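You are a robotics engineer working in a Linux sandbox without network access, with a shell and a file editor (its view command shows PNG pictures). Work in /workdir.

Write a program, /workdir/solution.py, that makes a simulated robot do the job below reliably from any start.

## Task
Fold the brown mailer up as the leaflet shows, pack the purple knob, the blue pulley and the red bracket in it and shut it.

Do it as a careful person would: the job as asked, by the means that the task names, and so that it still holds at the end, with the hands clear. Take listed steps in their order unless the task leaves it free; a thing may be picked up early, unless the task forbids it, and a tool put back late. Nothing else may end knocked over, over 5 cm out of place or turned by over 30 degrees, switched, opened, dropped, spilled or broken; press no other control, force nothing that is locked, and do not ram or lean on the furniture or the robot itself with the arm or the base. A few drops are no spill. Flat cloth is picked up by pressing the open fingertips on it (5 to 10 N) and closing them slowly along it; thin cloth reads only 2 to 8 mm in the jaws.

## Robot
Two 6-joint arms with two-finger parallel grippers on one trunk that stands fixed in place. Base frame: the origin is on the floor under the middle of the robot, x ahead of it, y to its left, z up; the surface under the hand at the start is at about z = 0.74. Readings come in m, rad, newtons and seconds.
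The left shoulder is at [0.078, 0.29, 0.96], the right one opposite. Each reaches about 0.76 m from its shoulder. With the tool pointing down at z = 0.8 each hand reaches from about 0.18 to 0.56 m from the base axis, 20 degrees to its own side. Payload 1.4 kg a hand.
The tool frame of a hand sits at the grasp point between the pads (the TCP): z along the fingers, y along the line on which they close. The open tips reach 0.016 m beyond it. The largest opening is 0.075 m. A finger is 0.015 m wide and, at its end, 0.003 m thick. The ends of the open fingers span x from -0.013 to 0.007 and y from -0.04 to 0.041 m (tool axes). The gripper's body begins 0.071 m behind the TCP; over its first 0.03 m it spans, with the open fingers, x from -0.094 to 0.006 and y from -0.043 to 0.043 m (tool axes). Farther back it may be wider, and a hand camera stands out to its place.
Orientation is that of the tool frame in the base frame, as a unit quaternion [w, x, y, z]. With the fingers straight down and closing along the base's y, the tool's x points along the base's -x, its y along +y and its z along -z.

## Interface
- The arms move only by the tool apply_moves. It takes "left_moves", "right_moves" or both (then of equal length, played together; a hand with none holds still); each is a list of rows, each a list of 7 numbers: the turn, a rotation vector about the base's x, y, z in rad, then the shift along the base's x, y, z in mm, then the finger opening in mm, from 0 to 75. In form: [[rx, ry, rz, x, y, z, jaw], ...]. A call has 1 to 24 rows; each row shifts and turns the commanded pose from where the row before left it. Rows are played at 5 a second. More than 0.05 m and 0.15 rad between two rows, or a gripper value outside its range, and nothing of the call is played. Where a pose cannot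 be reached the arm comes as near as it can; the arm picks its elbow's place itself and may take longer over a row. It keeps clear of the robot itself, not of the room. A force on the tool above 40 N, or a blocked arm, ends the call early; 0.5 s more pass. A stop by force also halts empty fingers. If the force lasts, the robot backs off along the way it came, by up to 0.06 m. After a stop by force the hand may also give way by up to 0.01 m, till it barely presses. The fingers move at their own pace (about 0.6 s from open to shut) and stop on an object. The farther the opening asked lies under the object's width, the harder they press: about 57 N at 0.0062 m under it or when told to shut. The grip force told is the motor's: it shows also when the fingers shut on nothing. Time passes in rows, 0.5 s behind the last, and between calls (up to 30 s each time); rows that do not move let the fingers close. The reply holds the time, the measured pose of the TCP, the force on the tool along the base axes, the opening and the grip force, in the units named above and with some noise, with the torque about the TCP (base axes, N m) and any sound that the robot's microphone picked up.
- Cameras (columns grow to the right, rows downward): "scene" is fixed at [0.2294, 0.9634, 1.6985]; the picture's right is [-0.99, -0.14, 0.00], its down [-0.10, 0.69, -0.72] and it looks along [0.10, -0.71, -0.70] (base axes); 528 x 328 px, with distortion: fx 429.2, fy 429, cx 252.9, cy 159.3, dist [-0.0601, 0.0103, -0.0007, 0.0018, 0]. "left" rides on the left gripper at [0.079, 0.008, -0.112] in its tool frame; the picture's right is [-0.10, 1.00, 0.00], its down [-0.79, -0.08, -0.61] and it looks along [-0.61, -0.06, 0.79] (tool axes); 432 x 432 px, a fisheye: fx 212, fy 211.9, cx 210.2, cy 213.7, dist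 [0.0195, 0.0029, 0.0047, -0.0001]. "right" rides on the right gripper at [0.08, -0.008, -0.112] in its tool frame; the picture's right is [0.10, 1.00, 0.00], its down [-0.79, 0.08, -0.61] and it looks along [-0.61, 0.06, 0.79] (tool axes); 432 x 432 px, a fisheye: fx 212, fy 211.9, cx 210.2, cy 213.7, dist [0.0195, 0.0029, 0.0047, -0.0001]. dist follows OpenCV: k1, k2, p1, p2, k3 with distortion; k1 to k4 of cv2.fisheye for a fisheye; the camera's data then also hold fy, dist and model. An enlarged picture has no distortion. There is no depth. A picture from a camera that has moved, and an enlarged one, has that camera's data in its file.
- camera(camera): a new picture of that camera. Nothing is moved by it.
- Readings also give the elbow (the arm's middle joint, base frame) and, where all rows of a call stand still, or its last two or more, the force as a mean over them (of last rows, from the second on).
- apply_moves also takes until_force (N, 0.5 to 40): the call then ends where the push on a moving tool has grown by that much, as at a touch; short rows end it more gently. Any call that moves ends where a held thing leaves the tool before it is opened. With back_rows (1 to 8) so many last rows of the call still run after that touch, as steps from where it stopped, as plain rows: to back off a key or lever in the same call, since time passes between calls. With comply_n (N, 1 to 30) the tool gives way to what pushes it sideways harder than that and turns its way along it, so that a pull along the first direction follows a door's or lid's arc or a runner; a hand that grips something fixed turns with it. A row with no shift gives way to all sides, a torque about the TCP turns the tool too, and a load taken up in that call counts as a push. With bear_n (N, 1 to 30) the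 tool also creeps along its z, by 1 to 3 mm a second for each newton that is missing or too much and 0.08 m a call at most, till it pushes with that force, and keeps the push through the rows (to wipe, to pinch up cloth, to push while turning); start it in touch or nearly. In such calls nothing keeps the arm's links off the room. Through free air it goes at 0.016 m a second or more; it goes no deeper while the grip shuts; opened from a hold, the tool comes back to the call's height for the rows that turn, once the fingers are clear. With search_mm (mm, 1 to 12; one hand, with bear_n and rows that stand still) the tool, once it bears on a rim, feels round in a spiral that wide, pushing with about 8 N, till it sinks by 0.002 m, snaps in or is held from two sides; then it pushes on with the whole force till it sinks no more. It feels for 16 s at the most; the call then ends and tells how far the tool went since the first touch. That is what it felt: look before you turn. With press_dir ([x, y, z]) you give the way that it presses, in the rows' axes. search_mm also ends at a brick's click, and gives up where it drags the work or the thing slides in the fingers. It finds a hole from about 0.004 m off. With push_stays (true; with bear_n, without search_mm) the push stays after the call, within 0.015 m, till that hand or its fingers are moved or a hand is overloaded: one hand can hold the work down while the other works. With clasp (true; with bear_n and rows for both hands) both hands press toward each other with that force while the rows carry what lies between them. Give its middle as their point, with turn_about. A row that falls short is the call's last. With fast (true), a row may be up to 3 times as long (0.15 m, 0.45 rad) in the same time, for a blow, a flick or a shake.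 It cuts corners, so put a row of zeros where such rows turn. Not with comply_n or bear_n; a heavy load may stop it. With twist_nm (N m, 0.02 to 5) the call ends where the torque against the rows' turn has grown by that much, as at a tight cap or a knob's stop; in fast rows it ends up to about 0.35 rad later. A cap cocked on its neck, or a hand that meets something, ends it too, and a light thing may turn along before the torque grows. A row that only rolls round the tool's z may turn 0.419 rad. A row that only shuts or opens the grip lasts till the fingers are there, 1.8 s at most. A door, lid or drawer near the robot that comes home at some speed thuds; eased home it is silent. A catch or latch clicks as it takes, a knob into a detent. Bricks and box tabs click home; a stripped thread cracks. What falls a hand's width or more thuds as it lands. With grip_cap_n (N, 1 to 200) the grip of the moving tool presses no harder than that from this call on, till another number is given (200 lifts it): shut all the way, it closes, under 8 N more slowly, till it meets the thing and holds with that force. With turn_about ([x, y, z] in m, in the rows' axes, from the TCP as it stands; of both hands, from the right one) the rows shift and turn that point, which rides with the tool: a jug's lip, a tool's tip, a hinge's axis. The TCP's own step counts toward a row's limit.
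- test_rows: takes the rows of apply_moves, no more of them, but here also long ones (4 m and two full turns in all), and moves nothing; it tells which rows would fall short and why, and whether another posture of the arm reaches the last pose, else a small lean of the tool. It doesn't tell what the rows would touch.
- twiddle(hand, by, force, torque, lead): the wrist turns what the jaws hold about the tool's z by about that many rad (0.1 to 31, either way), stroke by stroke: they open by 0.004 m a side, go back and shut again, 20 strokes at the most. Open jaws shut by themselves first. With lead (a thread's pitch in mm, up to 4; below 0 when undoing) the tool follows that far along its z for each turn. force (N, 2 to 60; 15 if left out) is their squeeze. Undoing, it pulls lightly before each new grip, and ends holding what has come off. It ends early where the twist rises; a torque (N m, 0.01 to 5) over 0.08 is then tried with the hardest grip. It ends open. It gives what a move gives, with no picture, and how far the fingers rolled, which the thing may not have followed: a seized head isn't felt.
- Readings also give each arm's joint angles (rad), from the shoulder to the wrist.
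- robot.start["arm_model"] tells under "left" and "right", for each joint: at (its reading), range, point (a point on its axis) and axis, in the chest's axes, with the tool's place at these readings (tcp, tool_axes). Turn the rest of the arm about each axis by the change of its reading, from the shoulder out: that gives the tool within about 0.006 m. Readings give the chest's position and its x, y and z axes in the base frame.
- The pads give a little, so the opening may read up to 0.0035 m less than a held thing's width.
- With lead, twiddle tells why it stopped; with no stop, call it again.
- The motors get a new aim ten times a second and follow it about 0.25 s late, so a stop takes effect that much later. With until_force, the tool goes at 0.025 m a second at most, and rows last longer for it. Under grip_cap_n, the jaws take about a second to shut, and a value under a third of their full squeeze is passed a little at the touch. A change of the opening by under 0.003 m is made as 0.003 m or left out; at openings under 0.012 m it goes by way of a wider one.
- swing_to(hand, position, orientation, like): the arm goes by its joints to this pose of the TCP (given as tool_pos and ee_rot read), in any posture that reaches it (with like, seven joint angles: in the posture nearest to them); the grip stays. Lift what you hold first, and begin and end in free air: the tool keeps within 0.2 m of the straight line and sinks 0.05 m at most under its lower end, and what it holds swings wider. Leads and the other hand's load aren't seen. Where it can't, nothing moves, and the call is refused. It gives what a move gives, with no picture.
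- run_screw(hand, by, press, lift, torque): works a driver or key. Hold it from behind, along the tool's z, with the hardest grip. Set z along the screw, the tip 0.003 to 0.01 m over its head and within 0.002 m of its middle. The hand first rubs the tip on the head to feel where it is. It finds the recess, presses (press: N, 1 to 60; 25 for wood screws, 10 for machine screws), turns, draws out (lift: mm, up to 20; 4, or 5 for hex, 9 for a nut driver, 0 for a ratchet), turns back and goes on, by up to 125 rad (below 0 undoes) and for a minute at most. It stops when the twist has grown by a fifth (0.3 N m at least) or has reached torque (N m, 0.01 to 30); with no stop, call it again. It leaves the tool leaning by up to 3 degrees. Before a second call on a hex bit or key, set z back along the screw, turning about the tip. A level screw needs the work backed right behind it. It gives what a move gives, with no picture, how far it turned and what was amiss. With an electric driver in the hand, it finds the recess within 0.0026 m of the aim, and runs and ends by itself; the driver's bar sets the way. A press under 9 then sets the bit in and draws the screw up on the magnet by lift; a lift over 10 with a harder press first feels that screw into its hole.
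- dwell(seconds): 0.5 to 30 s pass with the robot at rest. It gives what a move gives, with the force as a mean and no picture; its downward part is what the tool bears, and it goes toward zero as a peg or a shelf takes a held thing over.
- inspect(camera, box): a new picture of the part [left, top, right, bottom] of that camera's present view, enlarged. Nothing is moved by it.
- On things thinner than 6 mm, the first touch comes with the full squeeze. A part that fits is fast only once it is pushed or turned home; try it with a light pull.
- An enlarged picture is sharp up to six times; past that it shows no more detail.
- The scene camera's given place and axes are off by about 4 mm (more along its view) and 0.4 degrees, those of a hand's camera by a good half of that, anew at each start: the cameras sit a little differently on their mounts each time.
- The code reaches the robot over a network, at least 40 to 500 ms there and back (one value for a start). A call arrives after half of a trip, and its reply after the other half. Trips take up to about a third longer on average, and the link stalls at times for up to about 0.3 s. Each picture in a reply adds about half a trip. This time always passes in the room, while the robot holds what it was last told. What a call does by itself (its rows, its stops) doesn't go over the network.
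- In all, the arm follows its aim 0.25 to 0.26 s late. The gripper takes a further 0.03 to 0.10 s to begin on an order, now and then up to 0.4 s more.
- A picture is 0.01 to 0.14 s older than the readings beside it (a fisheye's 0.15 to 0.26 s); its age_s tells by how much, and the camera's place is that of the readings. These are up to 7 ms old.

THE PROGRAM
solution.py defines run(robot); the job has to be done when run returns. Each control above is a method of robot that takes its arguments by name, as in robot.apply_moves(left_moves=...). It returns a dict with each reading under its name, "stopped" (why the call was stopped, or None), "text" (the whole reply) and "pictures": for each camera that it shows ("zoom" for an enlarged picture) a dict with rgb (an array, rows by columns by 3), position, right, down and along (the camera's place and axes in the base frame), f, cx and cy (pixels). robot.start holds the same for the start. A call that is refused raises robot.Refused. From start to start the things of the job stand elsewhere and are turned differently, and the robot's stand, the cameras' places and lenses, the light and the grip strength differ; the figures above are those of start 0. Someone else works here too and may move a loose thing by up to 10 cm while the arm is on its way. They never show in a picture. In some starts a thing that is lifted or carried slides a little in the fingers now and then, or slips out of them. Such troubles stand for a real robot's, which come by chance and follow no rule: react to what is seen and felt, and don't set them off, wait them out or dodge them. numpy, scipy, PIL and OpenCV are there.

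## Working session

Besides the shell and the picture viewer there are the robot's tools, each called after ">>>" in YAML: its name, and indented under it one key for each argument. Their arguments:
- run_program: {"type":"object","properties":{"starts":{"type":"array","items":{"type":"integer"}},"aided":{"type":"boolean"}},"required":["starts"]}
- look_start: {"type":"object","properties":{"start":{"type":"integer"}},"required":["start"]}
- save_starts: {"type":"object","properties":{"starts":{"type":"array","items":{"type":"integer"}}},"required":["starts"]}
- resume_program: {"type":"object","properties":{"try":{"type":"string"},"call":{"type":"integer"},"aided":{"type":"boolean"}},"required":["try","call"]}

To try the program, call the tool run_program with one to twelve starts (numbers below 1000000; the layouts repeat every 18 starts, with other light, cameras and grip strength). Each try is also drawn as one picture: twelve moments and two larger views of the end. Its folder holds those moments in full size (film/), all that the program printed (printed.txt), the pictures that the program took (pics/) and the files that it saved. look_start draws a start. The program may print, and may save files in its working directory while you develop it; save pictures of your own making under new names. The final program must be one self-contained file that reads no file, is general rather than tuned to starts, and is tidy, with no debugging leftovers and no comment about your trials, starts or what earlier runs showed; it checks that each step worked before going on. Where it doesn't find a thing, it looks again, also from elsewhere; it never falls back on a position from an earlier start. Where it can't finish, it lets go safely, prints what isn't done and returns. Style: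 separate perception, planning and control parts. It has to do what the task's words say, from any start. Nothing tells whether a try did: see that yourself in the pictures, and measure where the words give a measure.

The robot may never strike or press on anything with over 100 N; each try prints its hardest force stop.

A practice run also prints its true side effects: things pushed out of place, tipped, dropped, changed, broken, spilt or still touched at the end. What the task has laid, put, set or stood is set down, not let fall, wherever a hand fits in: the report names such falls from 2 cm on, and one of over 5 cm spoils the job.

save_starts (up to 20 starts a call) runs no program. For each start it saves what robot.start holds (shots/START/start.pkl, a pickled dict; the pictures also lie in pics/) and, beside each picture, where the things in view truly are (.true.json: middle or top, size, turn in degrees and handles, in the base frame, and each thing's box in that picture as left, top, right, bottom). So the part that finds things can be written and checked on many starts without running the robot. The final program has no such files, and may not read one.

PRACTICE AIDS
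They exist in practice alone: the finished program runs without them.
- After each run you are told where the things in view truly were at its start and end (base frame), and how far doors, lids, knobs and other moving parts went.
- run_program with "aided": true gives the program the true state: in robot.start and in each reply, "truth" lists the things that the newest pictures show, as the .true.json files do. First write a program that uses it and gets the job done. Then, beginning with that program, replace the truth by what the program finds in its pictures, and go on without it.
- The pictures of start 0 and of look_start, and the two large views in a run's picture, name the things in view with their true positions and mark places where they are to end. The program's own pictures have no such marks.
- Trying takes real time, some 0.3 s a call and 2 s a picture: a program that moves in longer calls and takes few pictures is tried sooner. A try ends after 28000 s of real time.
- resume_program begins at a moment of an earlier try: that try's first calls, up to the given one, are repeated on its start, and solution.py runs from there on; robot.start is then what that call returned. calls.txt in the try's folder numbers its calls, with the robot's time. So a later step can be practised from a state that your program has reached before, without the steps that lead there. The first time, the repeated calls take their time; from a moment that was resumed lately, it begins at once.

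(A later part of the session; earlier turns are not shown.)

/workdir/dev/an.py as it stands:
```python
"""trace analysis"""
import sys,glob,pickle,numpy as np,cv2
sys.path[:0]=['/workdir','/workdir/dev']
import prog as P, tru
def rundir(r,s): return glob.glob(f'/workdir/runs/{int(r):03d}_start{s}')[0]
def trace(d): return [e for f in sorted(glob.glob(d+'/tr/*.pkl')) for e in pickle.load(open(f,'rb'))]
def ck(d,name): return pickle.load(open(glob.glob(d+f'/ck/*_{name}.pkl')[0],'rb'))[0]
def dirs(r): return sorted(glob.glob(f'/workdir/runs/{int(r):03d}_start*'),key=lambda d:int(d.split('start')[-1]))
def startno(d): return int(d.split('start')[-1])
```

```bash
cd /workdir; ls; wc -l src/*; grep -n "^class \|^def " src/7_steps.py
```

```text
__pycache__
dev
pics
prog.py
runs
shots
solution.py
src
start0
view
   132 src/1_geometry.py
   270 src/2_models.py
   357 src/3_perception.py
   259 src/4_control.py
   395 src/5_planning.py
   207 src/6_bench.py
   747 src/7_steps.py
   106 src/9_job.py
  2473 total
6:class LongWalls:
173:class SideWall:
344:class FirstSideWall(SideWall):
396:class SecondSideWall(SideWall):
412:def take_front_wall(bench, hand, v):
421:def take_side_wall(bench, hand):
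429:def slide_by_wall(bench, hand, place):
446:class Porter:
578:class Lid:
```

```bash
cd /workdir; awk '/^class Lid/{p=1} p' src/7_steps.py; cat src/9_job.py
```

```text
class Lid:
    """Bends the tuck flap and the wings in and shuts the lid with the tuck flap held back."""

    # The angles of the lid and of the tuck flap, the tool's lean, and its push towards the back wall and downwards.
    CLOSING = ((5, 104, 0, 0.5, 7), (14, 107, 0, 1, 7), (24, 110, -2, 2, 6), (36, 116, -8, 3, 5), (48, 120, -16, 3.5, 4),
               (60, 121, -24, 4, 3), (69, 121, -30, 4, 2), (76, 112, -33, 2.5, 2))
    # A lid that has been down before gives way until the tuck flap stands square; then both rise over the front wall.
    TUCKING = ((70, 58, -15, 0.5, 2), (80, 70, -24, 2, 3), (80, 88, -30, 4, 2), (72, 97, -30, 5, 0), (64, 106, -27, 5.5, -1),
               (54, 119, -20, 5, 0))
    WINGS_IN = 30  # from this angle of the lid on, its wings are inside the side walls

    def __init__(self, bench, hand):
        self.bench, self.hand, self.helper = bench, hand, bench.other(hand)
        self.bent, self.closings = set(), 0

    def stance(self):
        return {crease: self.bench.box[crease] for crease in ("back", "lid")}

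    def hold_lid(self):
        bench, hand, reach = self.bench, self.hand, self.bench.reach(self.hand)
        turn = square_attitude(86, 0, 48)
        tool = make_pose(turn, transform(panel_pose("lid", self.stance()), [LID_U + 85, 66, CARD / 2]) - turn @ PAD_MIDDLE)
        astride = reach.pose(tool, 50, step=20)
        off = astride.backed_off(75)
        bench.move({hand: [reach.beside(off, (-70, 40, 0)), reach.beside(off, (0, 25, 0)), astride]})
        bench.move({hand: [astride.but(jaw=12), astride.but(jaw=0), astride.but(jaw=0), reach.pose(tool, push=down(7))]}, wait=2)
        bench.confirm_hold(hand, "lid", ONE_CARD)

    def bend(self, hand, aims, **options):
        """Moves one hand while the other, which holds the box, pushes against it."""
        holder = self.bench.other(hand)
        self.bench.move({hand: aims, holder: [holder.aim.but(push=holder.aim.push + 0.8 * (hand.aim.push - aim.push)) for aim in aims]},
                        **options)

    def bend_tuck(self, hand):
        bench, reach = self.bench, self.bench.reach(hand)

        def push(angle, force=0, jaw=50, gap=0):
            folds = {**self.stance(), "tuck": angle}
            turn = square_attitude(np.interp(angle, [0, 90], [80, 74]), np.interp(angle, [0, 20, 50], [10, 8, 0]),
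                                   np.interp(angle, [0, 40, 90, 130], [40, 34, 20, 18]))
            tool = behind("tuck", folds, (TUCK_U + 44, 18), turn, jaw, 1, gap)
            return reach.pose(tool, jaw, force * panel_pose("tuck", folds)[:3, 2], 12)

        first, last = push(0, gap=14), push(70)
        bench.move({hand: [reach.beside(first, (-90, 110, 30)), reach.beside(first, (0, 110, 30)), first.but(step=25)]})
        self.bend(hand, [push(0), push(8, 4.5), push(18, 6), push(30, 6), push(44, 6), push(58, 6), push(72, 6), push(86, 5.5),
                         push(100, 5), push(114, 4.5, 44), push(126, 4, 38)], wait=4, tuck=126)
        self.bend(hand, [push(110, 2, 44), push(90, 1), last, reach.beside(last, (0, 90, 20))], tuck=67)

    def bend_wing(self, hand):
        bench, reach = self.bench, self.bench.reach(hand)

        def push(angle, force=0, jaw=60, gap=0):
            folds = {**self.stance(), "wing": angle}
            turn = square_attitude(84, np.interp(angle, [90, 150], [-2, -9]), np.interp(angle, [90, 150], [54, 56]))
            lever = np.interp(angle, [0, 18, 44, 72, 120, 138], [38, 36, 32, 30, 30, 34])
            tool = behind("wing", folds, (LID_U + 56, WING_V + lever), turn, jaw, 1, gap)
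            return reach.pose(tool, jaw, force * panel_pose("wing", folds)[:3, 2], 12)

        first, last = push(0, gap=14), push(90)
        bench.move({hand: [reach.beside(first, (-10, 50, 40)), reach.beside(first, (0, 40, 20)), first.but(step=25)]})
        self.bend(hand, [push(0), push(8, 2.8), push(18, 4), push(30, 4.2), push(44, 4.4), push(58, 4.4), push(72, 4.4), push(86, 4.2),
                         push(103, 3.8), push(120, 3.4, 50), push(138, 2, 36), push(150, 1, 26), push(160, 0, 18)],
                  wait=2, **hand.own_folds(wing=160))
        bench.driver.dwell(6)
        self.bend(hand, [push(140, 1, 34), push(115, 1, 50), last, reach.beside(last, (0, 40, 15))], **hand.own_folds(wing=94))

    def bend_in(self, hand, flap, bend, view, enough):
        """Bends a flap until a look shows that it stays in."""
        bench = self.bench
        for _ in range(3):
            bend(hand)
            bench.look_out([hand])
            if view is not LOOKOUT:
                bench.expect(**{flap: bench.box[flap]})
                bench.look_out([hand], view)
                bench.move({hand: [bench.reach(hand).pose(LOOKOUT, hand.aim.jaw, step=40)]})
            if bench.box[flap] > enough:
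                self.bent.add(flap)
                return
        raise Setback(f"a flap of the lid does not stay bent on the {hand.name} side")

    def bend_flaps(self):
        """The lid can be held only beside a wing that is still flat; after that the front wall is held."""
        bench, hand, helper = self.bench, self.hand, self.helper
        bench.look_out(bench.hands)
        if "tuck" not in self.bent:
            self.hold_lid()
            bench.look([helper])
            self.bend_in(helper, "tuck", self.bend_tuck, LOOKOUT, 48)
        for bender in (helper, hand):
            holder = bench.other(bender)
            if bender.own("wing") not in self.bent:
                if not holder.hold:
                    take_front_wall(bench, holder, 30)
                self.bend_in(bender, bender.own("wing"), self.bend_wing, PAST_WING, 84)
                bench.release(holder, 50, 75 if holder.hold.thing == "lid" else 50)
                bench.look_out(bench.hands)

    def on_lid(self, angle, force=0, jaw=62, lean=0, gap=0):
        folds = {"back": self.bench.box["back"], "lid": angle}
        tool = behind("lid", folds, (LID_U + 84, -10), square_attitude(-90, lean, 26), jaw, 1, gap)
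        return self.bench.reach(self.helper).pose(tool, jaw, down(force), 8)

    def cage(self, lid, tuck, lean, inward=0, downward=0, depth=30, jaw=None):
        tool, jaw = cage_pose(self.bench.box["back"], lid, tuck, lean, depth, jaw)
        return self.bench.reach(self.helper).pose(tool, jaw, (inward, 0, -downward), 10)

    def way_down(self):
        """The aims that lead the tuck flap in, bent no farther than it needs: its spring keeps the lid shut."""
        lid, tuck = self.bench.box["lid"], self.bench.box["tuck"]

        def resistance(angle):
            """A crease that has been bent before yields lightly as far as it was bent."""
            return 1 if lid < 8 else ramp(angle, lid, 2.2 * lid)

        if lid < self.WINGS_IN:
            aims = [self.cage(lid, tuck, 0, depth=24, jaw=32), self.cage(lid + 2, 100, 0, 0, 7 * resistance(lid + 2), 25, 32)]
            reached = lid + 3
        else:
            aims = [self.cage(lid, tuck, -15)] + [self.cage(*row) for row in self.TUCKING]
            reached = self.TUCKING[-1][0]
        return aims + [self.cage(angle, held + 4 * self.closings, lean, inward, downward * resistance(angle))
                       for angle, held, lean, inward, downward in self.CLOSING if angle > reached]

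    def hold_down(self):
        """Presses on the top of a side wall, beside the lid's way; else the box would slide away from the tuck flap."""
        bench, hand, reach, turn = self.bench, self.hand, self.bench.reach(self.hand), attitude(0, -12, 36)
        beside = reach.tip((-25, 150, 110), turn)
        for v in (95.5, 92):
            on_wall = reach.tip((-10, v, WALL_HEIGHT), turn, step=5)
            bench.move({hand: [beside, reach.beside(on_wall, (0, 1, 17), 20), on_wall, on_wall.but(push=down(8))]}, wait=1)
            if not hand.is_off_aim():
                bench.move({hand: [on_wall.but(push=down(15))]})
                return [on_wall, reach.beside(on_wall, (0, 1, 17), 20), beside]
        raise Setback("the finger slips off the top of the side wall")

    def lower(self):
        bench, hand, reach = self.bench, self.helper, self.bench.reach(self.helper)
        aims, wings_out = self.way_down(), bench.box["lid"] < self.WINGS_IN
        above = reach.beside(aims[0], (0, 0, 25))
        letting_go = self.hold_down()
        bench.move({hand: [reach.beside(above, (-110, 60, -5)), reach.beside(above, (-60, 10, 10)), above]})
        self.closings += 1
        bench.move({hand: aims}, wait=1, lid=72, tuck=115)
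        if wings_out and hand.tip_error()[2] > 12:
            bench.move({hand: [aim.eased() for aim in aims[::-1]] + [above]}, lid=20, tuck=85)
            self.bent -= {"wing", "wing_r"}
            raise Setback("a wing has met the top of its wall")
        bench.move({hand: [self.on_lid(76, 3, 50, -18), self.on_lid(77, 4)], self.hand: letting_go}, lid=77, tuck=100)

    def press_home(self):
        """Held shut, the lid's crease loses some of its spring."""
        bench, hand = self.bench, self.helper
        bench.move({hand: [self.on_lid(83, 5), self.on_lid(90, 6), self.on_lid(91, 14)]}, lid=91, tuck=92)
        bench.driver.dwell(15)
        bench.move({hand: [self.on_lid(91), self.on_lid(91, gap=50)]})
        bench.look_out(bench.hands)
        if bench.box["lid"] < 86:
            raise Setback("the lid does not stay shut")

    def close(self):
        lid = self.bench.box["lid"]
        if lid < 70:
            self.bend_flaps()
            self.lower()
        else:
            self.bench.move({self.helper: [self.on_lid(lid, gap=50).but(step=30), self.on_lid(lid)]})
        self.press_home()
# ======================================================================================
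# The job
# ======================================================================================


class Job:
    """Does the steps in their order and tries a step again after a setback."""

    ATTEMPTS = 4

    def __init__(self, robot):
        self.bench = Bench(robot)
        self.layout = self.porter = self.long_walls = self.side_walls = self.lid = None
        self.done = 0

    def steps(self):
        return [("finding the mailer and the parts", self.survey), ("making room", self.make_room),
                ("folding the back wall", self.back_wall), ("folding the front wall", self.front_wall),
                ("folding the first side", self.first_side), ("folding the second side", self.second_side),
                ("packing the parts", self.pack), ("shutting the lid", self.shut)]

    def survey(self):
        survey = Survey(self.bench)
        survey.calibrate()
        survey.find_parts()

    def plan(self):
        bench = self.bench
        self.layout = Layout(bench.hands, bench.mat, bench.box.pose)
        self.porter = Porter(bench, self.layout)
        self.long_walls = LongWalls(bench, self.layout.leader, self.layout.first)
        self.side_walls = (FirstSideWall(bench, self.layout.leader, self.layout.first),
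                           SecondSideWall(bench, self.layout.follower, self.layout.second))
        self.lid = Lid(bench, self.layout.leader)

    def make_room(self):
        bench = self.bench
        if self.porter:
            self.porter.find_dropped()
        self.plan()
        bench.move({hand: [Reach(hand, self.layout.packing).tip((-30, 230, 150), attitude(0, -20), step=40)] for hand in bench.hands})
        self.porter.clear_the_way()

    def back_wall(self):
        if self.bench.box["back"] < 25 and not near(self.bench.box.pose, self.layout.start, 25, 10):
            self.make_room()
        self.long_walls.bring_to_place()
        self.long_walls.crease_back()

    def front_wall(self):
        self.long_walls.fold_front()

    def first_side(self):
        self.side_walls[0].fold()
        self.bench.settle(front=90, back=89)
        self.bench.settled.remove("lid")

    def second_side(self):
        self.side_walls[1].fold()

    def set_straight(self):
        """Slides the box to where it is packed and shut, unless it stands there."""
        bench, hand = self.bench, self.layout.leader
        if hand.hold or not near(bench.box.pose, self.layout.packing, 25, 7):
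            slide_by_wall(bench, hand, self.layout.packing)
            bench.release(hand)

    def pack(self):
        self.set_straight()
        self.bench.look_out(self.bench.hands)
        self.porter.pack_all()

    def shut(self):
        if all(self.bench.box[flap] < 25 for flap in ("lid", "tuck", "wing", "wing_r")):
            self.set_straight()
        self.lid.close()

    def recover(self):
        """Sets down what is held, takes both hands out of the way and looks at the mailer anew."""
        try:
            self.bench.withdraw()
            if self.done:
                self.bench.take_stock()
        except (Setback, self.bench.driver.robot.Refused) as trouble:
            print(f"While recovering: {trouble}")

    def attempt(self, name, step):
        for _ in range(self.ATTEMPTS):
            try:
                step()
                return True
            except (Setback, self.bench.driver.robot.Refused) as trouble:
                print(f"While {name}: {trouble}")
                self.recover()
        return False

    def run(self):
        steps = self.steps()
        while self.done < len(steps) and self.attempt(*steps[self.done]):
            self.done += 1
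        if self.done < len(steps):
            print("Not done:", "; ".join(name for name, _ in steps[self.done:]))


def run(robot):
    Job(robot).run()
```

```bash
cd /workdir; awk '/^class Lid/{p=1} /^class Job/{p=0} p' dev/prog_076.py | sed -n '1,14p;85,170p'; echo ------; awk '/^class Lid/{p=1} /^class Job/{p=0} p' dev/prog_081.py | sed -n '1,12p;85,170p'
```

```text
class Lid:
    """Bends the tuck flap and the wings in and shuts the lid with the tuck flap held back."""

    HELD_TUCK = 122

    def __init__(self, bench, hand):
        self.bench, self.hand, self.helper = bench, hand, bench.other(hand)
        self.bent = set()

    def stance(self):
        return {crease: self.bench.box[crease] for crease in ("back", "lid")}

    def hold_lid(self):
        bench, hand, reach = self.bench, self.hand, self.bench.reach(self.hand)
            bench.look([helper])
            self.bend_in(helper, "tuck", self.bend_tuck, LOOKOUT, 55)
        for bender in (helper, hand):
            holder = bench.other(bender)
            if bender.own("wing") not in self.bent:
                if not holder.hold:
                    take_front_wall(bench, holder, 30)
                self.bend_in(bender, bender.own("wing"), self.bend_wing, PAST_WING, 84)
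                bench.release(holder, 50, 75 if holder.hold.thing == "lid" else 50)
                bench.look_out(bench.hands)

    def on_lid(self, angle, force=0, jaw=62, lean=0, gap=0):
        folds = {"back": self.bench.box["back"], "lid": angle}
        tool = behind("lid", folds, (LID_U + 84, -10), square_attitude(-90, lean, 26), jaw, 1, gap)
        return self.bench.reach(self.helper).pose(tool, jaw, down(force), 8)

    def lower(self):
        """Leads the tuck flap in behind the front wall, bent no farther than it needs: its spring keeps the lid shut."""
        bench, hand = self.bench, self.helper
        reach, back, lid, tuck = bench.reach(hand), bench.box["back"], bench.box["lid"], bench.box["tuck"]

        def cage(lid_angle, tuck_angle, lean, depth, force=0, jaw=None):
            tool, jaw = cage_pose(back, lid_angle, tuck_angle, lean, depth, jaw)
            return reach.pose(tool, jaw, down(force), 10)

        def force(lid_angle):
            """A crease that has been bent before yields lightly as far as it was bent."""
            return np.interp(lid_angle, [14, 60], [7, 3]) * (1 if lid < 8 else ramp(lid_angle, lid, 2.2 * lid))

        first = cage(lid, tuck, 0, 24, jaw=32)
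        bench.move({self.hand: [bench.reach(self.hand).pose(viewing((-110, 380, 220), (20, 0, 80)), step=40)],
                    hand: [reach.beside(first, (-110, 60, 20)), reach.beside(first, (-60, 10, 35)), reach.beside(first, (0, 0, 25))]})
        bench.move({hand: [first, cage(lid + 2, 100, 0, 25, force(lid + 2), 32), cage(lid + 5, self.HELD_TUCK, 0, 30, force(lid + 5))]},
                   tuck=self.HELD_TUCK + 8)
        closing = [cage(angle, self.HELD_TUCK, lean, 30, force(angle)) for angle, lean
                   in ((14, 0), (24, -2), (36, -8), (48, -16), (60, -24), (70, -30), (76, -33)) if angle > min(lid + 5, 70)]
        bench.move({hand: closing}, wait=2, lid=72)
        if hand.tip_error()[2] > 12:
            bench.move({hand: [aim.eased() for aim in closing[::-1]] + [first, reach.beside(first, (0, 0, 25))]}, lid=20, tuck=85)
            self.bent -= {"wing", "wing_r"}
            raise Setback("a wing has met the top of its wall")
        bench.move({hand: [self.on_lid(76, 3, 50, -18), self.on_lid(77, 4)]}, lid=77, tuck=100)

    def press_home(self, seconds):
        bench, hand = self.bench, self.helper
        bench.move({hand: [self.on_lid(83, 5), self.on_lid(90, 6), self.on_lid(91, 14)]}, lid=91, tuck=92)
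        bench.driver.dwell(seconds)
        bench.move({hand: [self.on_lid(91), self.on_lid(91, gap=50)]})
        bench.look_out(bench.hands)
        if bench.box["lid"] < 85.5:
            raise Setback("the lid does not stay shut")

    def close(self):
        bench = self.bench
        if bench.box["lid"] < 70:
            self.bend_flaps()
            self.lower()
            self.press_home(10)
        else:
            bench.move({self.helper: [self.on_lid(bench.box["lid"], gap=50).but(step=30), self.on_lid(bench.box["lid"])]})
            self.press_home(30)
# ======================================================================================
# The job
# ======================================================================================


------
class Lid:
    """Bends the tuck flap and the wings in and shuts the lid with the tuck flap held back."""

    # The lid's angle, the tuck flap's angle and the tool's lean.
    CLOSING = ((5, 104, 0), (14, 107, 0), (24, 110, -2), (36, 116, -8), (48, 121, -16), (60, 122, -24), (69, 122, -30), (76, 112, -33))

    def __init__(self, bench, hand):
        self.bench, self.hand, self.helper = bench, hand, bench.other(hand)
        self.bent = set()

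    def stance(self):
        return {crease: self.bench.box[crease] for crease in ("back", "lid")}
            bench.look([helper])
            self.bend_in(helper, "tuck", self.bend_tuck, LOOKOUT, 48)
        for bender in (helper, hand):
            holder = bench.other(bender)
            if bender.own("wing") not in self.bent:
                if not holder.hold:
                    take_front_wall(bench, holder, 30)
                self.bend_in(bender, bender.own("wing"), self.bend_wing, PAST_WING, 84)
                bench.release(holder, 50, 75 if holder.hold.thing == "lid" else 50)
                bench.look_out(bench.hands)

    def on_lid(self, angle, force=0, jaw=62, lean=0, gap=0):
        folds = {"back": self.bench.box["back"], "lid": angle}
        tool = behind("lid", folds, (LID_U + 84, -10), square_attitude(-90, lean, 26), jaw, 1, gap)
        return self.bench.reach(self.helper).pose(tool, jaw, down(force), 8)

    def lower(self):
        """Leads the tuck flap in behind the front wall, bent no farther than it needs: its spring keeps the lid shut."""
        bench, hand = self.bench, self.helper
        reach, back, lid, tuck = bench.reach(hand), bench.box["back"], bench.box["lid"], bench.box["tuck"]

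        def cage(lid_angle, tuck_angle, lean, depth, force=0, jaw=None):
            tool, jaw = cage_pose(back, lid_angle, tuck_angle, lean, depth, jaw)
            return reach.pose(tool, jaw, down(force), 10)

        def force(lid_angle):
            """A crease that has been bent before yields lightly as far as it was bent."""
            return np.interp(lid_angle, [14, 60], [7, 3]) * (1 if lid < 8 else ramp(lid_angle, lid, 2.2 * lid))

        first = cage(lid, tuck, 0, 24, jaw=32)
        bench.move({self.hand: [bench.reach(self.hand).pose(viewing((-110, 380, 220), (20, 0, 80)), step=40)],
                    hand: [reach.beside(first, (-110, 60, 20)), reach.beside(first, (-60, 10, 35)), reach.beside(first, (0, 0, 25))]})
        closing = [cage(angle, held, lean, 30, force(angle)) for angle, held, lean in self.CLOSING if angle > min(lid + 3, 70)]
        bench.move({hand: [first, cage(lid + 2, 100, 0, 25, force(lid + 2), 32)] + closing}, wait=1, lid=72, tuck=115)
        if hand.tip_error()[2] > 12:
            bench.move({hand: [aim.eased() for aim in closing[::-1]] + [first, reach.beside(first, (0, 0, 25))]}, lid=20, tuck=85)
            self.bent -= {"wing", "wing_r"}
            raise Setback("a wing has met the top of its wall")
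        bench.move({hand: [self.on_lid(76, 3, 50, -18), self.on_lid(77, 4)]}, lid=77, tuck=100)

    def press_home(self):
        """Held shut, the lid's crease loses some of its spring."""
        bench, hand = self.bench, self.helper
        bench.move({hand: [self.on_lid(83, 5), self.on_lid(90, 6), self.on_lid(91, 14)]}, lid=91, tuck=92)
        bench.driver.dwell(15)
        bench.move({hand: [self.on_lid(91), self.on_lid(91, gap=50)]})
        bench.look_out(bench.hands)
        if bench.box["lid"] < 86:
            raise Setback("the lid does not stay shut")

    def close(self):
        lid = self.bench.box["lid"]
        if lid < 70:
            self.bend_flaps()
            self.lower()
        else:
            self.bench.move({self.helper: [self.on_lid(lid, gap=50).but(step=30), self.on_lid(lid)]})
        self.press_home()
# ======================================================================================
# The job
# ======================================================================================
```

```bash
cd /workdir; cat src/4_control.py; grep -n "def cage_pose" -A22 src/5_planning.py
```

```text
# ======================================================================================
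# Control
# ======================================================================================

NO_PUSH = (0.0, 0.0, 0.0)
ROWS_PER_CALL = 24
FULL_GRIP = 200

# What a hand grips, the opening that it read and, for a part, the tool's height while it stands on the table.
Hold = namedtuple("Hold", "thing width height")
# The joints at an aim, the way in which they last turned and how far beyond them they are sent.
Order = namedtuple("Order", "joints travel lead jaw")


def down(force):
    return np.array([0.0, 0.0, -force])


@dataclass(frozen=True)
class Aim:
    """A true pose of the tool, its opening, the force that its tip exerts and the mm per row on the way there."""
    pose: np.ndarray
    jaw: float = 0.0
    push: np.ndarray = field(default_factory=lambda: np.zeros(3))
    step: float = 30.0

    def but(self, **changes):
        return replace(self, **changes)

    def eased(self):
        return replace(self, push=np.zeros(3))

    def backed_off(self, distance, step=25):
        return Aim(self.pose @ shift(z=-distance), self.jaw, step=step)

    def rows_to(self, goal):
        needs = (np.linalg.norm(goal.pose[:3, 3] - self.pose[:3, 3]) / goal.step,
                 np.linalg.norm(turn_between(self.pose, goal.pose)) / 0.11,
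                 np.linalg.norm(goal.push - self.push) / 6, abs(goal.jaw - self.jaw) / 25)
        return max(1, int(np.ceil(max(needs))))

    def towards(self, goal, share):
        return Aim(blend(self.pose, goal.pose, share), self.jaw + share * (goal.jaw - self.jaw),
                   self.push + share * (goal.push - self.push), goal.step)


def read_pose(reply, name):
    w, *axis = reply[name + "_ee_rot"]
    turn = unit(axis) * 2 * np.arctan2(np.linalg.norm(axis), w)
    return make_pose(rotation(turn), 1000 * np.array(reply[name + "_tool_pos"]))


class Hand:
    """One arm's readings and aims. Its joints are springs with friction, so the order lies beyond the aim."""

    STIFFNESS = np.array([80, 80, 80, 10, 10, 10.0])
    FRICTION_LAG = np.radians([0.35, 0.8, 0.8, 0.6, 0.45, 0.45])
    LONGEST_LEAD = 115.0  # beyond this the robot takes the arm to be blocked

    def __init__(self, name, start):
        self.name = name
        self.side = 1 if name == "left" else -1
        self.kinematics = Kinematics(start["arm_model"][name], 1000 * np.array(start["chest position"]))
        self.arm = Arm(self.kinematics, inverse(read_pose(start, name)) @ given_pose(start["pictures"][name]))
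        self.gains = grey_gains(start["pictures"][name])
        self.hold = None
        self.astray = False
        self.read(start)
        self.commanded = self.read_pose
        self.rest_here(self.width)

    def own(self, panel):
        """The name of this hand's panel of a pair."""
        return panel if self.side > 0 else panel + "_r"

    def own_folds(self, **angles):
        return {self.own(crease): angle for crease, angle in angles.items()}

    def read(self, reply):
        self.read_pose = read_pose(reply, self.name)
        self.joints = self.kinematics.solve(self.read_pose, np.array(reply[self.name + "_joint angles"])[Kinematics.JOINTS])[0]
        self.width = 1000 * reply[self.name + "_grip_width"]

    def rest_here(self, jaw):
        self.aim = Aim(self.tool(), min(jaw, 75.0))
        self.order = Order(self.joints, np.zeros(6), np.zeros(6), self.aim.jaw)

    def tool(self):
        return self.arm.tool(self.joints)

    def tip_error(self):
        return transform(self.tool(), [0, 0, TIP]) - transform(self.aim.pose, [0, 0, TIP])

    def is_off_aim(self):
        """Whether the fingertips are caught, or have missed what they were to push on."""
        return np.linalg.norm(self.tip_error()) > 16

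    def learn(self, camera_pose):
        misses = self.arm.learn(self.joints, camera_pose)
        self.aim = self.aim.but(pose=self.arm.tool(self.order.joints))
        return misses

    def orders(self, path):
        joints = settled = self.order.joints
        travel, orders = self.order.travel, []
        for aim in path:
            joints, miss, _ = self.arm.solve(aim.pose, joints)
            if miss > (3 if aim.step < 30 else 30):
                raise Setback(f"the {self.name} arm cannot reach its aim")
            turning = np.abs(joints - settled) > np.radians(0.12)
            travel = np.where(turning, np.sign(joints - settled), 0.8 * travel)
            settled = np.where(turning, joints, settled)
            jacobian = self.kinematics.tip_jacobian(joints)
            spring = aim.push @ jacobian / 1000 / self.STIFFNESS
            spring *= min(1, self.LONGEST_LEAD / max(np.linalg.norm(jacobian @ spring), 1))
            orders.append(Order(joints, travel, self.FRICTION_LAG * travel + spring, aim.jaw))
        return orders

    def command(self, order):
        return self.kinematics.forward(np.clip(order.joints + order.lead, *self.kinematics.limits.T))

    def rows(self, orders, clipped=True):
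        """The rows that give these orders, and the commanded pose after each."""
        rows, poses, now = [], [], self.commanded
        for order in orders:
            pose = self.command(order)
            turn, step = turn_between(now, pose), pose[:3, 3] - now[:3, 3]
            share = 1 / max(1, np.linalg.norm(turn) / 0.148, np.linalg.norm(step) / 49.5) if clipped else 1
            now = make_pose(rotation(share * turn) @ now[:3, :3], now[:3, 3] + share * step)
            rows.append([float(number) for number in (*(share * turn), *(share * step), np.clip(order.jaw, 0, 75))])
            poses.append(now)
        return rows, poses


class Driver:
    """Plays aims on the robot and takes its pictures."""

    def __init__(self, robot):
        self.robot = robot
        self.hands = (Hand("left", robot.start), Hand("right", robot.start))
        self.grip = FULL_GRIP
        self.clicks = 0
        self.progress = 0.0  # the share of the last move that was played

    def move(self, aims, wait=0, grip=FULL_GRIP):
        """Leads each hand through its list of aims; lists of equal length keep in step. Then waits some rows.

        A lighter grip holds only for the hands that have aims.
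        """
        paths = self._paths(aims, wait)
        length, done, restarts, self.progress = len(next(iter(paths.values()))), 0, 0, 0.0
        orders = {hand: hand.orders(paths[hand]) if hand in paths else [hand.order] * length
                  for hand in (self.hands if grip == FULL_GRIP else paths)}
        while done < length:
            done, stop = self._play(orders, done, grip)
            self.progress = done / length
            for hand, sequence in orders.items():
                hand.order = sequence[done - 1]
            for hand, path in paths.items():
                hand.aim = path[done - 1]
            if stop:
                self._after_stop(stop, restarts)
                restarts += 1
                done = min(done, length - 1)
            self._check_holds()

    def is_clear(self, hand, aims):
        """Whether the robot finds this way within its reach and clear of its own body."""
        try:
            orders = hand.orders(self._paths({hand: aims}, 0)[hand])
        except Setback:
            return False
        stride = -(-len(orders) // ROWS_PER_CALL)
        rows = hand.rows(orders[::-stride][::-1], clipped=False)[0]
        return "fall short" not in self.robot.test_rows(**{hand.name + "_moves": rows})["text"]

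    def dwell(self, seconds):
        self._read(self.robot.dwell(seconds=seconds))
        self._check_holds()

    def restate(self, hand):
        """After a stop the robot's command is known only roughly; a swing to it, in free air, sets it exactly."""
        turn = rotation_vector(hand.commanded)
        angle = np.linalg.norm(turn)
        self._read(self.robot.swing_to(hand=hand.name, position=(hand.commanded[:3, 3] / 1000).tolist(),
                                       orientation=np.r_[np.cos(angle / 2), np.sin(angle / 2) * unit(turn)].tolist(),
                                       like=np.insert(hand.joints, 2, 0).tolist()))
        hand.astray = False

    def picture(self, hand):
        """A picture from a hand's camera, at the camera's true pose."""
        return Picture(self.robot.camera(camera=hand.name)["pictures"][hand.name], hand.arm.camera(hand.joints), hand.gains)

    def scene_picture(self):
        return Picture(self.robot.camera(camera="scene")["pictures"]["scene"])

    @staticmethod
    def _paths(aims, wait):
        counts = {hand: [start.rows_to(goal) for start, goal in zip([hand.aim] + goals, goals)]
                  for hand, goals in aims.items()}
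        if len({len(goals) for goals in aims.values()}) == 1:
            counts = dict.fromkeys(aims, np.max(list(counts.values()), 0))
        paths = {hand: [start.towards(goal, (row + 1) / count)
                        for start, goal, count in zip([hand.aim] + goals, goals, counts[hand]) for row in range(count)]
                 for hand, goals in aims.items()}
        length = max(map(len, paths.values())) + wait
        return {hand: path + path[-1:] * (length - len(path)) for hand, path in paths.items()}

    def _plan(self, orders, start):
        """Each hand's rows and poses for one call. Where the leads would seem to be out of reach, the pushes are eased."""
        for _ in range(5):
            plans = {hand: hand.rows(sequence[start:start + ROWS_PER_CALL]) for hand, sequence in orders.items()}
            moves = {hand.name + "_moves": rows for hand, (rows, _) in plans.items()}
            verdict = self.robot.test_rows(**moves)["text"]
            shortfall = re.search(r"fall short: rows? (\d+)", verdict)
            if not shortfall:
                break
            first = start + max(int(shortfall.group(1)) - 2, 0)
            for sequence in orders.values():
                sequence[first:] = [order._replace(lead=0.75 * order.lead) for order in sequence[first:]]
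        if "would meet" in verdict:
            raise Setback("an arm would meet the robot or the other arm")
        return moves, {hand: poses for hand, (_, poses) in plans.items()}

    def _play(self, orders, start, grip):
        """Plays one call; returns how many of the orders are done, and why the call ended early if it did."""
        moves, poses = self._plan(orders, start)
        reply = self.robot.apply_moves(**moves, **({} if grip == self.grip else {"grip_cap_n": grip}))
        self.grip = grip
        self._read(reply)
        stop = reply["stopped"] or "; ".join(re.findall(r"\w+ hand out of reach.*", reply["text"]))
        row = re.search(r"row (\d+)", stop)
        played = int(row.group(1)) if row else len(next(iter(poses.values())))
        for hand in self.hands:
            if reply["stopped"] or hand.name + " hand out of reach" in stop:
                hand.commanded, hand.astray = hand.read_pose, True
            elif hand in poses:
                hand.commanded = poses[hand][played - 1]
        return start + played, stop

    def _read(self, reply):
        for hand in self.hands:
            hand.read(reply)
        self.clicks += str(reply.get("heard", "")).count("click")

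    def _after_stop(self, stop, restarts):
        """A move goes on after a row that fell short, and after card has sprung away from closing jaws."""
        if restarts >= 4 or not re.search("out of reach|left the tool", stop):
            for hand in self.hands:
                hand.rest_here(hand.aim.jaw)
            raise Setback(stop)

    def _check_holds(self):
        for hand in self.hands:
            if hand.hold and hand.width < hand.hold.width / 2:
                hand.hold = None
                raise Setback(f"the {hand.name} hand lost its hold")


171:def cage_pose(back, lid, tuck, lean_u, depth, jaw=None):
172-    """The tool with one fingertip on the tuck flap, so far from its crease, and the other finger on the lid."""
173-    folds = {"back": back, "lid": lid, "tuck": tuck}
174-    turn = square_attitude(-90, lean_u, 26)
175-    across = turn[:, 1] * np.sign(turn[0, 1])
176-    fingertip = transform(panel_pose("tuck", folds), [TUCK_U + depth, -10, 0])
177-    if jaw is None:
178-        frame = panel_pose("lid", folds)
179-        to_corner = transform(frame, [240, -10, 0]) - fingertip
180-        jaw = float(np.clip(max(to_corner @ frame[:3, 2] / (across @ frame[:3, 2]), to_corner @ across), 8, 74))
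181-    return make_pose(turn, fingertip + across * jaw / 2 - turn @ PAD_MIDDLE), jaw
182-
183-
184-def pressing(hand, frame, u, v, turn, force):
185-    """The aims above a spot of the mailer, close over it, on it and pressing it; the attitude is in base axes."""
186-    reach = Reach(hand, shift(*transform(Reach(hand, frame).frame, (u, v, 0))))
187-    return [reach.tip((0, 0, 30), turn), reach.tip((0, 0, 9), turn, step=11), reach.tip((0, 0, CARD), turn, step=3.5),
188-            reach.tip((0, 0, CARD), turn, push=down(force))]
189-
190-
191-def pressing_lid(hand, frame):
192-    return pressing(hand, frame, 165, 24, attitude(0, -18, 22), 19)
193-
```

```bash
cd /workdir; cat dev/tags.py; cat dev/sab.py; cat dev/stub_084.py; ls runs | tail -50 | tr '\n' ' '
```

```text
"""lines of the trace that match a pattern, for all starts of runs: tags.py PATTERN RUN... (env K=creases, N=max lines per start)"""
import sys,glob,io,re,os,contextlib; sys.path.insert(0,'/workdir/dev')
import pt
from multiprocessing import Pool
def one(d):
    f=io.StringIO()
    with contextlib.redirect_stdout(f): pt.show(d,only=os.environ.get('K','').split(','))
    s=int(d.split('start')[1]); L=[l for l in f.getvalue().splitlines() if re.search(sys.argv[1],l)][:int(os.environ.get('N',99))]
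    return '\n'.join(f"{d.split('/')[-1][:3]}:{s}(L{s%18}) {l[:int(os.environ.get('W',170))]}" for l in L)
for o in Pool(2).map(one,[d for r in sys.argv[2:] for d in sorted(glob.glob(f'/workdir/runs/{int(r):03d}_*'))]):
    if o: print(o)
"""one-off faults for trying the recovery paths"""
import os,sys,numpy as np
import prog as P
def miss_tuck():
    way0=P.Lid.way_down; C=P.Lid.CLOSING
    def way(self):
        P.Lid.CLOSING=C if self.closings else tuple((a,min(t,92),l,0,d) for a,t,l,i,d in C)
        return way0(self)
    P.Lid.way_down=way
def weak_wing(which):
    in0=P.Lid.bend_in; bend0=P.Lid.bend; n=[0]
    def bend_in(self,hand,flap,bend,view,enough):
        weak=flap.startswith('wing') and hand is getattr(self,which) and not n[0]
        if weak:
            n[0]=1; dwell=self.bench.driver.dwell; self.bench.driver.dwell=lambda s:None
            P.Lid.bend=lambda s,h,aims,**o:bend0(s,h,aims[:-2] if len(aims)>10 else aims,**o)
            try: in0(self,hand,flap,bend,view,55)
            finally: P.Lid.bend=bend0; del self.bench.driver.dwell
        else: in0(self,hand,flap,bend,view,enough)
    P.Lid.bend_in=bend_in
def fail_roll(cls):
    roll0=P.SideWall.roll; n=[0]
    def roll(self):
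        if isinstance(self,cls) and not n[0]:
            n[0]=1; self.hand.is_off_aim=lambda:True
            try: roll0(self)
            finally: del self.hand.is_off_aim
        else: roll0(self)
    P.SideWall.roll=roll
def split(caller,cuts):
    """plays the long move of that function in pieces, so that the truth is logged on the way; cuts(n aims, aims) -> indices"""
    move0=P.Bench.move
    def move(b,aims,*a,**k):
        (h,L),*rest=aims.items()
        if sys._getframe(1).f_code.co_name==caller and not rest and len(L)>=4 and (k.get('lid')==72 or caller!='lower'):
            i=0
            for j in cuts(len(L),b):
                move0(b,{h:L[i:j]}); i=j
            return move0(b,{h:L[i:]},*a,**k)
        return move0(b,aims,*a,**k)
    P.Bench.move=move
def start(): return int(os.getcwd().split('start')[-1])
import sys; sys.path[:0]=['/workdir','/workdir/dev']
def run(robot):
    import har,sab,prog as P
    s=sab.start()
    if s in (200,201,215,202,209): sab.miss_tuck()
    if s==206: sab.fail_roll(P.FirstSideWall)
    if s==207: sab.fail_roll(P.SecondSideWall)
    if s in (200,215,209): sab.split('lower',lambda n,b:range(2,n) if b.box['lid']>30 else [])
    elif s not in (201,202,281749): sab.split('lower',lambda n,b:[n-2])
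    if s in (206,207): sab.split('raise_curled_flap',lambda n,b:range(1,n))
    har.go(robot)
076_start352130 076_start357327 076_start438927 076_start461440 076_start495030 076_start518722 076_start548295 076_start64049 076_start889613 077_start281749 078_start281749 079_start281749 080_start281749 081_start177401 081_start189854 081_start22273 081_start400620 081_start455041 081_start533036 081_start536523 081_start566752 081_start598641 081_start628812 081_start660019 081_start986244 082_start0 083_start200 083_start201 083_start203 083_start205 083_start206 083_start207 083_start210 083_start213 083_start215 083_start400620 083_start536523 083_start986244 084_start200 084_start201 084_start202 084_start206 084_start207 084_start209 084_start213 084_start215 084_start281749 084_start438927 084_start495030 084_start536523 
```

```bash
cd /workdir; cat dev/har.py; cat dev/pt.py
```

```text
"""dev harness: runs prog.py's Job with a trace and checkpoints"""
import sys,os,pickle,time,traceback,numpy as np
sys.path[:0]=['/workdir','/workdir/dev']
import prog as P
TRACE=[]; S=dict(calls=0,t=0,chunk=0,truth=None,reply=None)
class Spy:
    def __init__(s,robot): s._r=robot; s.start=robot.start; s.Refused=robot.Refused
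    def __getattr__(s,name):
        f=getattr(s._r,name)
        def call(**kw):
            S['calls']+=1; n=S['calls']
            if n<=S.get('upto',0):
                name0,kw0,r=pickle.load(open(f"{S['from']}/rec/{n:04d}.pkl",'rb'))
                assert name0==name,(n,name0,name)
                for k in kw:
                    if k.endswith('_moves') and name=='apply_moves' and (np.shape(kw[k])!=np.shape(kw0.get(k)) or np.abs(np.subtract(kw[k],kw0[k])).max()>0.3): print('replay differs at',n,where())
                kw=kw0
                if isinstance(r,str): record(n,name,kw,r); raise s.Refused(r)
            else:
                try: r=f(**kw)
                except s.Refused as e: record(n,name,kw,str(e)); note(name,'REFUSED',e); raise
            record(n,name,kw,r)
            if 't' in r: S['t']=r['t']; S['reply']=r
            if 'truth' in r: S['truth']=r['truth']
            if name=='camera': TRACE.append(dict(kind='raw',call=S['calls'],camera=kw['camera'],data=r['pictures'][kw['camera']],truth=r.get('truth')))
            if name!='camera' and (r.get('stopped') or r.get('heard') or 'fall short' in r['text']):
                note(name,'stop',r.get('stopped'),'heard',r.get('heard'),r['text'][:400] if name=='test_rows' else '')
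            return r
        return call
def record(n,name,kw,r):
    os.makedirs('rec',exist_ok=True)
    pickle.dump((name,kw,r if name=='camera' or isinstance(r,str) else {k:v for k,v in r.items() if k!='pictures'}),open(f'rec/{n:04d}.pkl','wb'))
def where():
    f=sys._getframe(2)
    while f.f_code.co_name in('move','bend','release','look_out','look','_look','_move'): f=f.f_back
    return f'{f.f_code.co_name}:{f.f_lineno}'
def note(*a): TRACE.append(dict(kind='note',call=S['calls'],t=S['t'],text=' '.join(map(str,a))))
def snap(kind,tag,b,**kw):
    r=S['reply'] or {}
    TRACE.append(dict(kind=kind,tag=tag,call=S['calls'],t=S['t'],cpu=time.process_time(),box=(b.box.pose,dict(b.box.folds)),parts=dict(b.parts),truth=S['truth'],
        hands={h.name:dict(tool=h.tool(),aim=h.aim.pose,jaw=h.aim.jaw,push=h.aim.push,width=h.width,hold=h.hold and h.hold.thing,joints=h.joints,camera=h.arm.camera(h.joints),force=r.get(h.name+'_wrist_force')) for h in b.hands},**kw))
_move0,_look0=P.Bench.move,P.Bench.look
def _move(b,aims,*a,**k):
    tag=where()
    try: _move0(b,aims,*a,**k)
    finally: snap('move',tag,b,moved=[h.name for h in aims])
def _look(b,hands,*a,**k):
    tag=where(); guess=(b.box.pose,dict(b.box.folds))
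    try: return _look0(b,hands,*a,**k)
    finally: snap('look',tag,b,guess=guess,eyes=[h.name for h in hands],fit=S.pop('fit',None))
_refit0=P.refit_box
def _refit(*a,**k):
    s=_refit0(*a,**k); f=(s.hits,s.agreement,a[2],{k:12 if k in a[4] else 5 for k in a[3]}); S['fit']=max(f,S.get('fit',f),key=lambda t:t[0]*t[1]); return s
P.Bench.move,P.Bench.look,P.refit_box=_move,_look,_refit
def flush():
    if TRACE: os.makedirs('tr',exist_ok=True); pickle.dump(TRACE,open(f"tr/{S['calls']:04d}.pkl",'wb')); TRACE.clear()
def checkpoint(job,name):
    d=job.bench.driver; r=d.robot; d.robot=None; os.makedirs('ck',exist_ok=True)
    pickle.dump((job,S['calls']),open(f"ck/{S['calls']:04d}_{name}.pkl",'wb')); d.robot=r; flush()
def go(robot,ck=None,until=None,fix=None,attempts=None,at=None):
    """at=(RUN,START,CALL): replay from the last checkpoint before CALL with recorded replies, then go on live"""
    spy=Spy(robot)
    import glob,shutil
    if at:
        d=glob.glob(f'/workdir/runs/{at[0]:03d}_*start{at[1]}')[0]; S['from']=d; S['upto']=at[2]
        c=max(x for x in glob.glob(d+'/ck/*.pkl') if int(os.path.basename(x)[:4])<=at[2]); ck=c[len('/workdir/runs/'):]
        os.makedirs('ck',exist_ok=True); shutil.copy(c,'ck/')
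    if ck:
        job,S['calls']=pickle.load(open(glob.glob(f'/workdir/runs/{ck}*')[0],'rb')); job.bench.driver.robot=spy
        if fix: fix(job)
    else: job=P.Job(spy)
    if attempts: P.Job.ATTEMPTS=attempts
    attempt0,recover0=P.Job.attempt,P.Job.recover
    class Halt(Exception): pass
    def attempt(self,name,step):
        ok=attempt0(self,name,step); note('STEP',name,ok); snap('step',name,self.bench)
        if ok:
            self.done+=1; checkpoint(self,step.__name__); self.done-=1
        if step.__name__==until: raise Halt
        return ok
    def recover(self):
        note('SETBACK',repr(sys.exc_info()[1])); flush(); return recover0(self)
    P.Job.attempt,P.Job.recover=attempt,recover
    try: job.run()
    except Halt: pass
    except Exception: note('CRASH',traceback.format_exc()); print(traceback.format_exc()[-500:])
    finally: flush(); print('t',S['t'],'calls',S['calls'],'cpu',round(time.process_time()))
"""print a trace: pt.py RUN START [from_call] [to_call] [creases,comma]"""
import sys,numpy as np
sys.path.insert(0,'/workdir/dev')
import an,tru; P=an.P
SHORT={'front':'F','back':'B','lid':'L','tuck':'T','wing':'w','wing_r':'wR','outer':'o','outer_r':'oR','top':'t','top_r':'tR','inner':'i','inner_r':'iR','front_ear':'fe','front_ear_r':'feR','back_ear':'be','back_ear_r':'beR'}
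def truths(d,tr=None):
    """yield (entry, merged truth, true box)"""
    merged={}
    for e in (tr or an.trace(d)):
        tb=None
        if e.get('truth'):
            fresh={t['name']:t for t in e['truth']}; merged={**merged,**fresh}
            if e['kind']!='raw' and 'brown mailer' in merged:
                try: tb=tru.true_box(P,merged,fresh)
                except Exception as x: tb=None
        yield e,merged,tb
def show(d,a=0,b=9999,only=None):
    last={}
    for e,m,tb in truths(d):
        if not a<=e['call']<=b: continue
        if e['kind']=='note': print('   #',e['call'],e['text'][:230]); continue
        if e['kind']=='raw': continue
        bel=P.Box(*e['box']); s=f"{e['call']} {e['t']:.0f}s {'LOOK ' if e['kind']=='look' else ''}{e['tag']}"
        if tb is not None:
            s+=f" T({tb.pose[0,3]:.0f},{tb.pose[1,3]:.0f},{P.heading(tb.pose):.0f}) d[{tru.fmt(tru.diff(P,tb,bel))}]"
            for k in SHORT:
                v=tb[k]
                if (only and SHORT[k] in only) or abs(v-last.get(k,0))>2.5 or (e['kind']=='look' and abs(v-bel[k])>5):
                    s+=f" {SHORT[k]}{v:.0f}"+(f"/{bel[k]:.0f}" if abs(v-bel[k])>3 else ''); last[k]=v
        if e['kind']=='look' and e['fit']: s+=f" fit {e['fit'][0]} {e['fit'][1]:.2f}"
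        if e['kind']=='move':
            for n,h in e['hands'].items():
                if n in e['moved'] or h['hold']:
                    er=P.transform(h['tool'],[0,0,16])-P.transform(h['aim'],[0,0,16]); rot=np.degrees(np.linalg.norm(P.turn_between(h['tool'],h['aim'])))
                    s+=f" |{n[0].upper()} e{tru.fmt(bel.pose[:3,:3].T@er)} r{rot:.0f} w{h['width']:.1f}"
        print(s)
if __name__=='__main__':
    A=sys.argv; show(an.rundir(A[1],A[2]),int(A[3]) if len(A)>3 else 0,int(A[4]) if len(A)>4 else 9999,A[5].split(',') if len(A)>5 else None)
```

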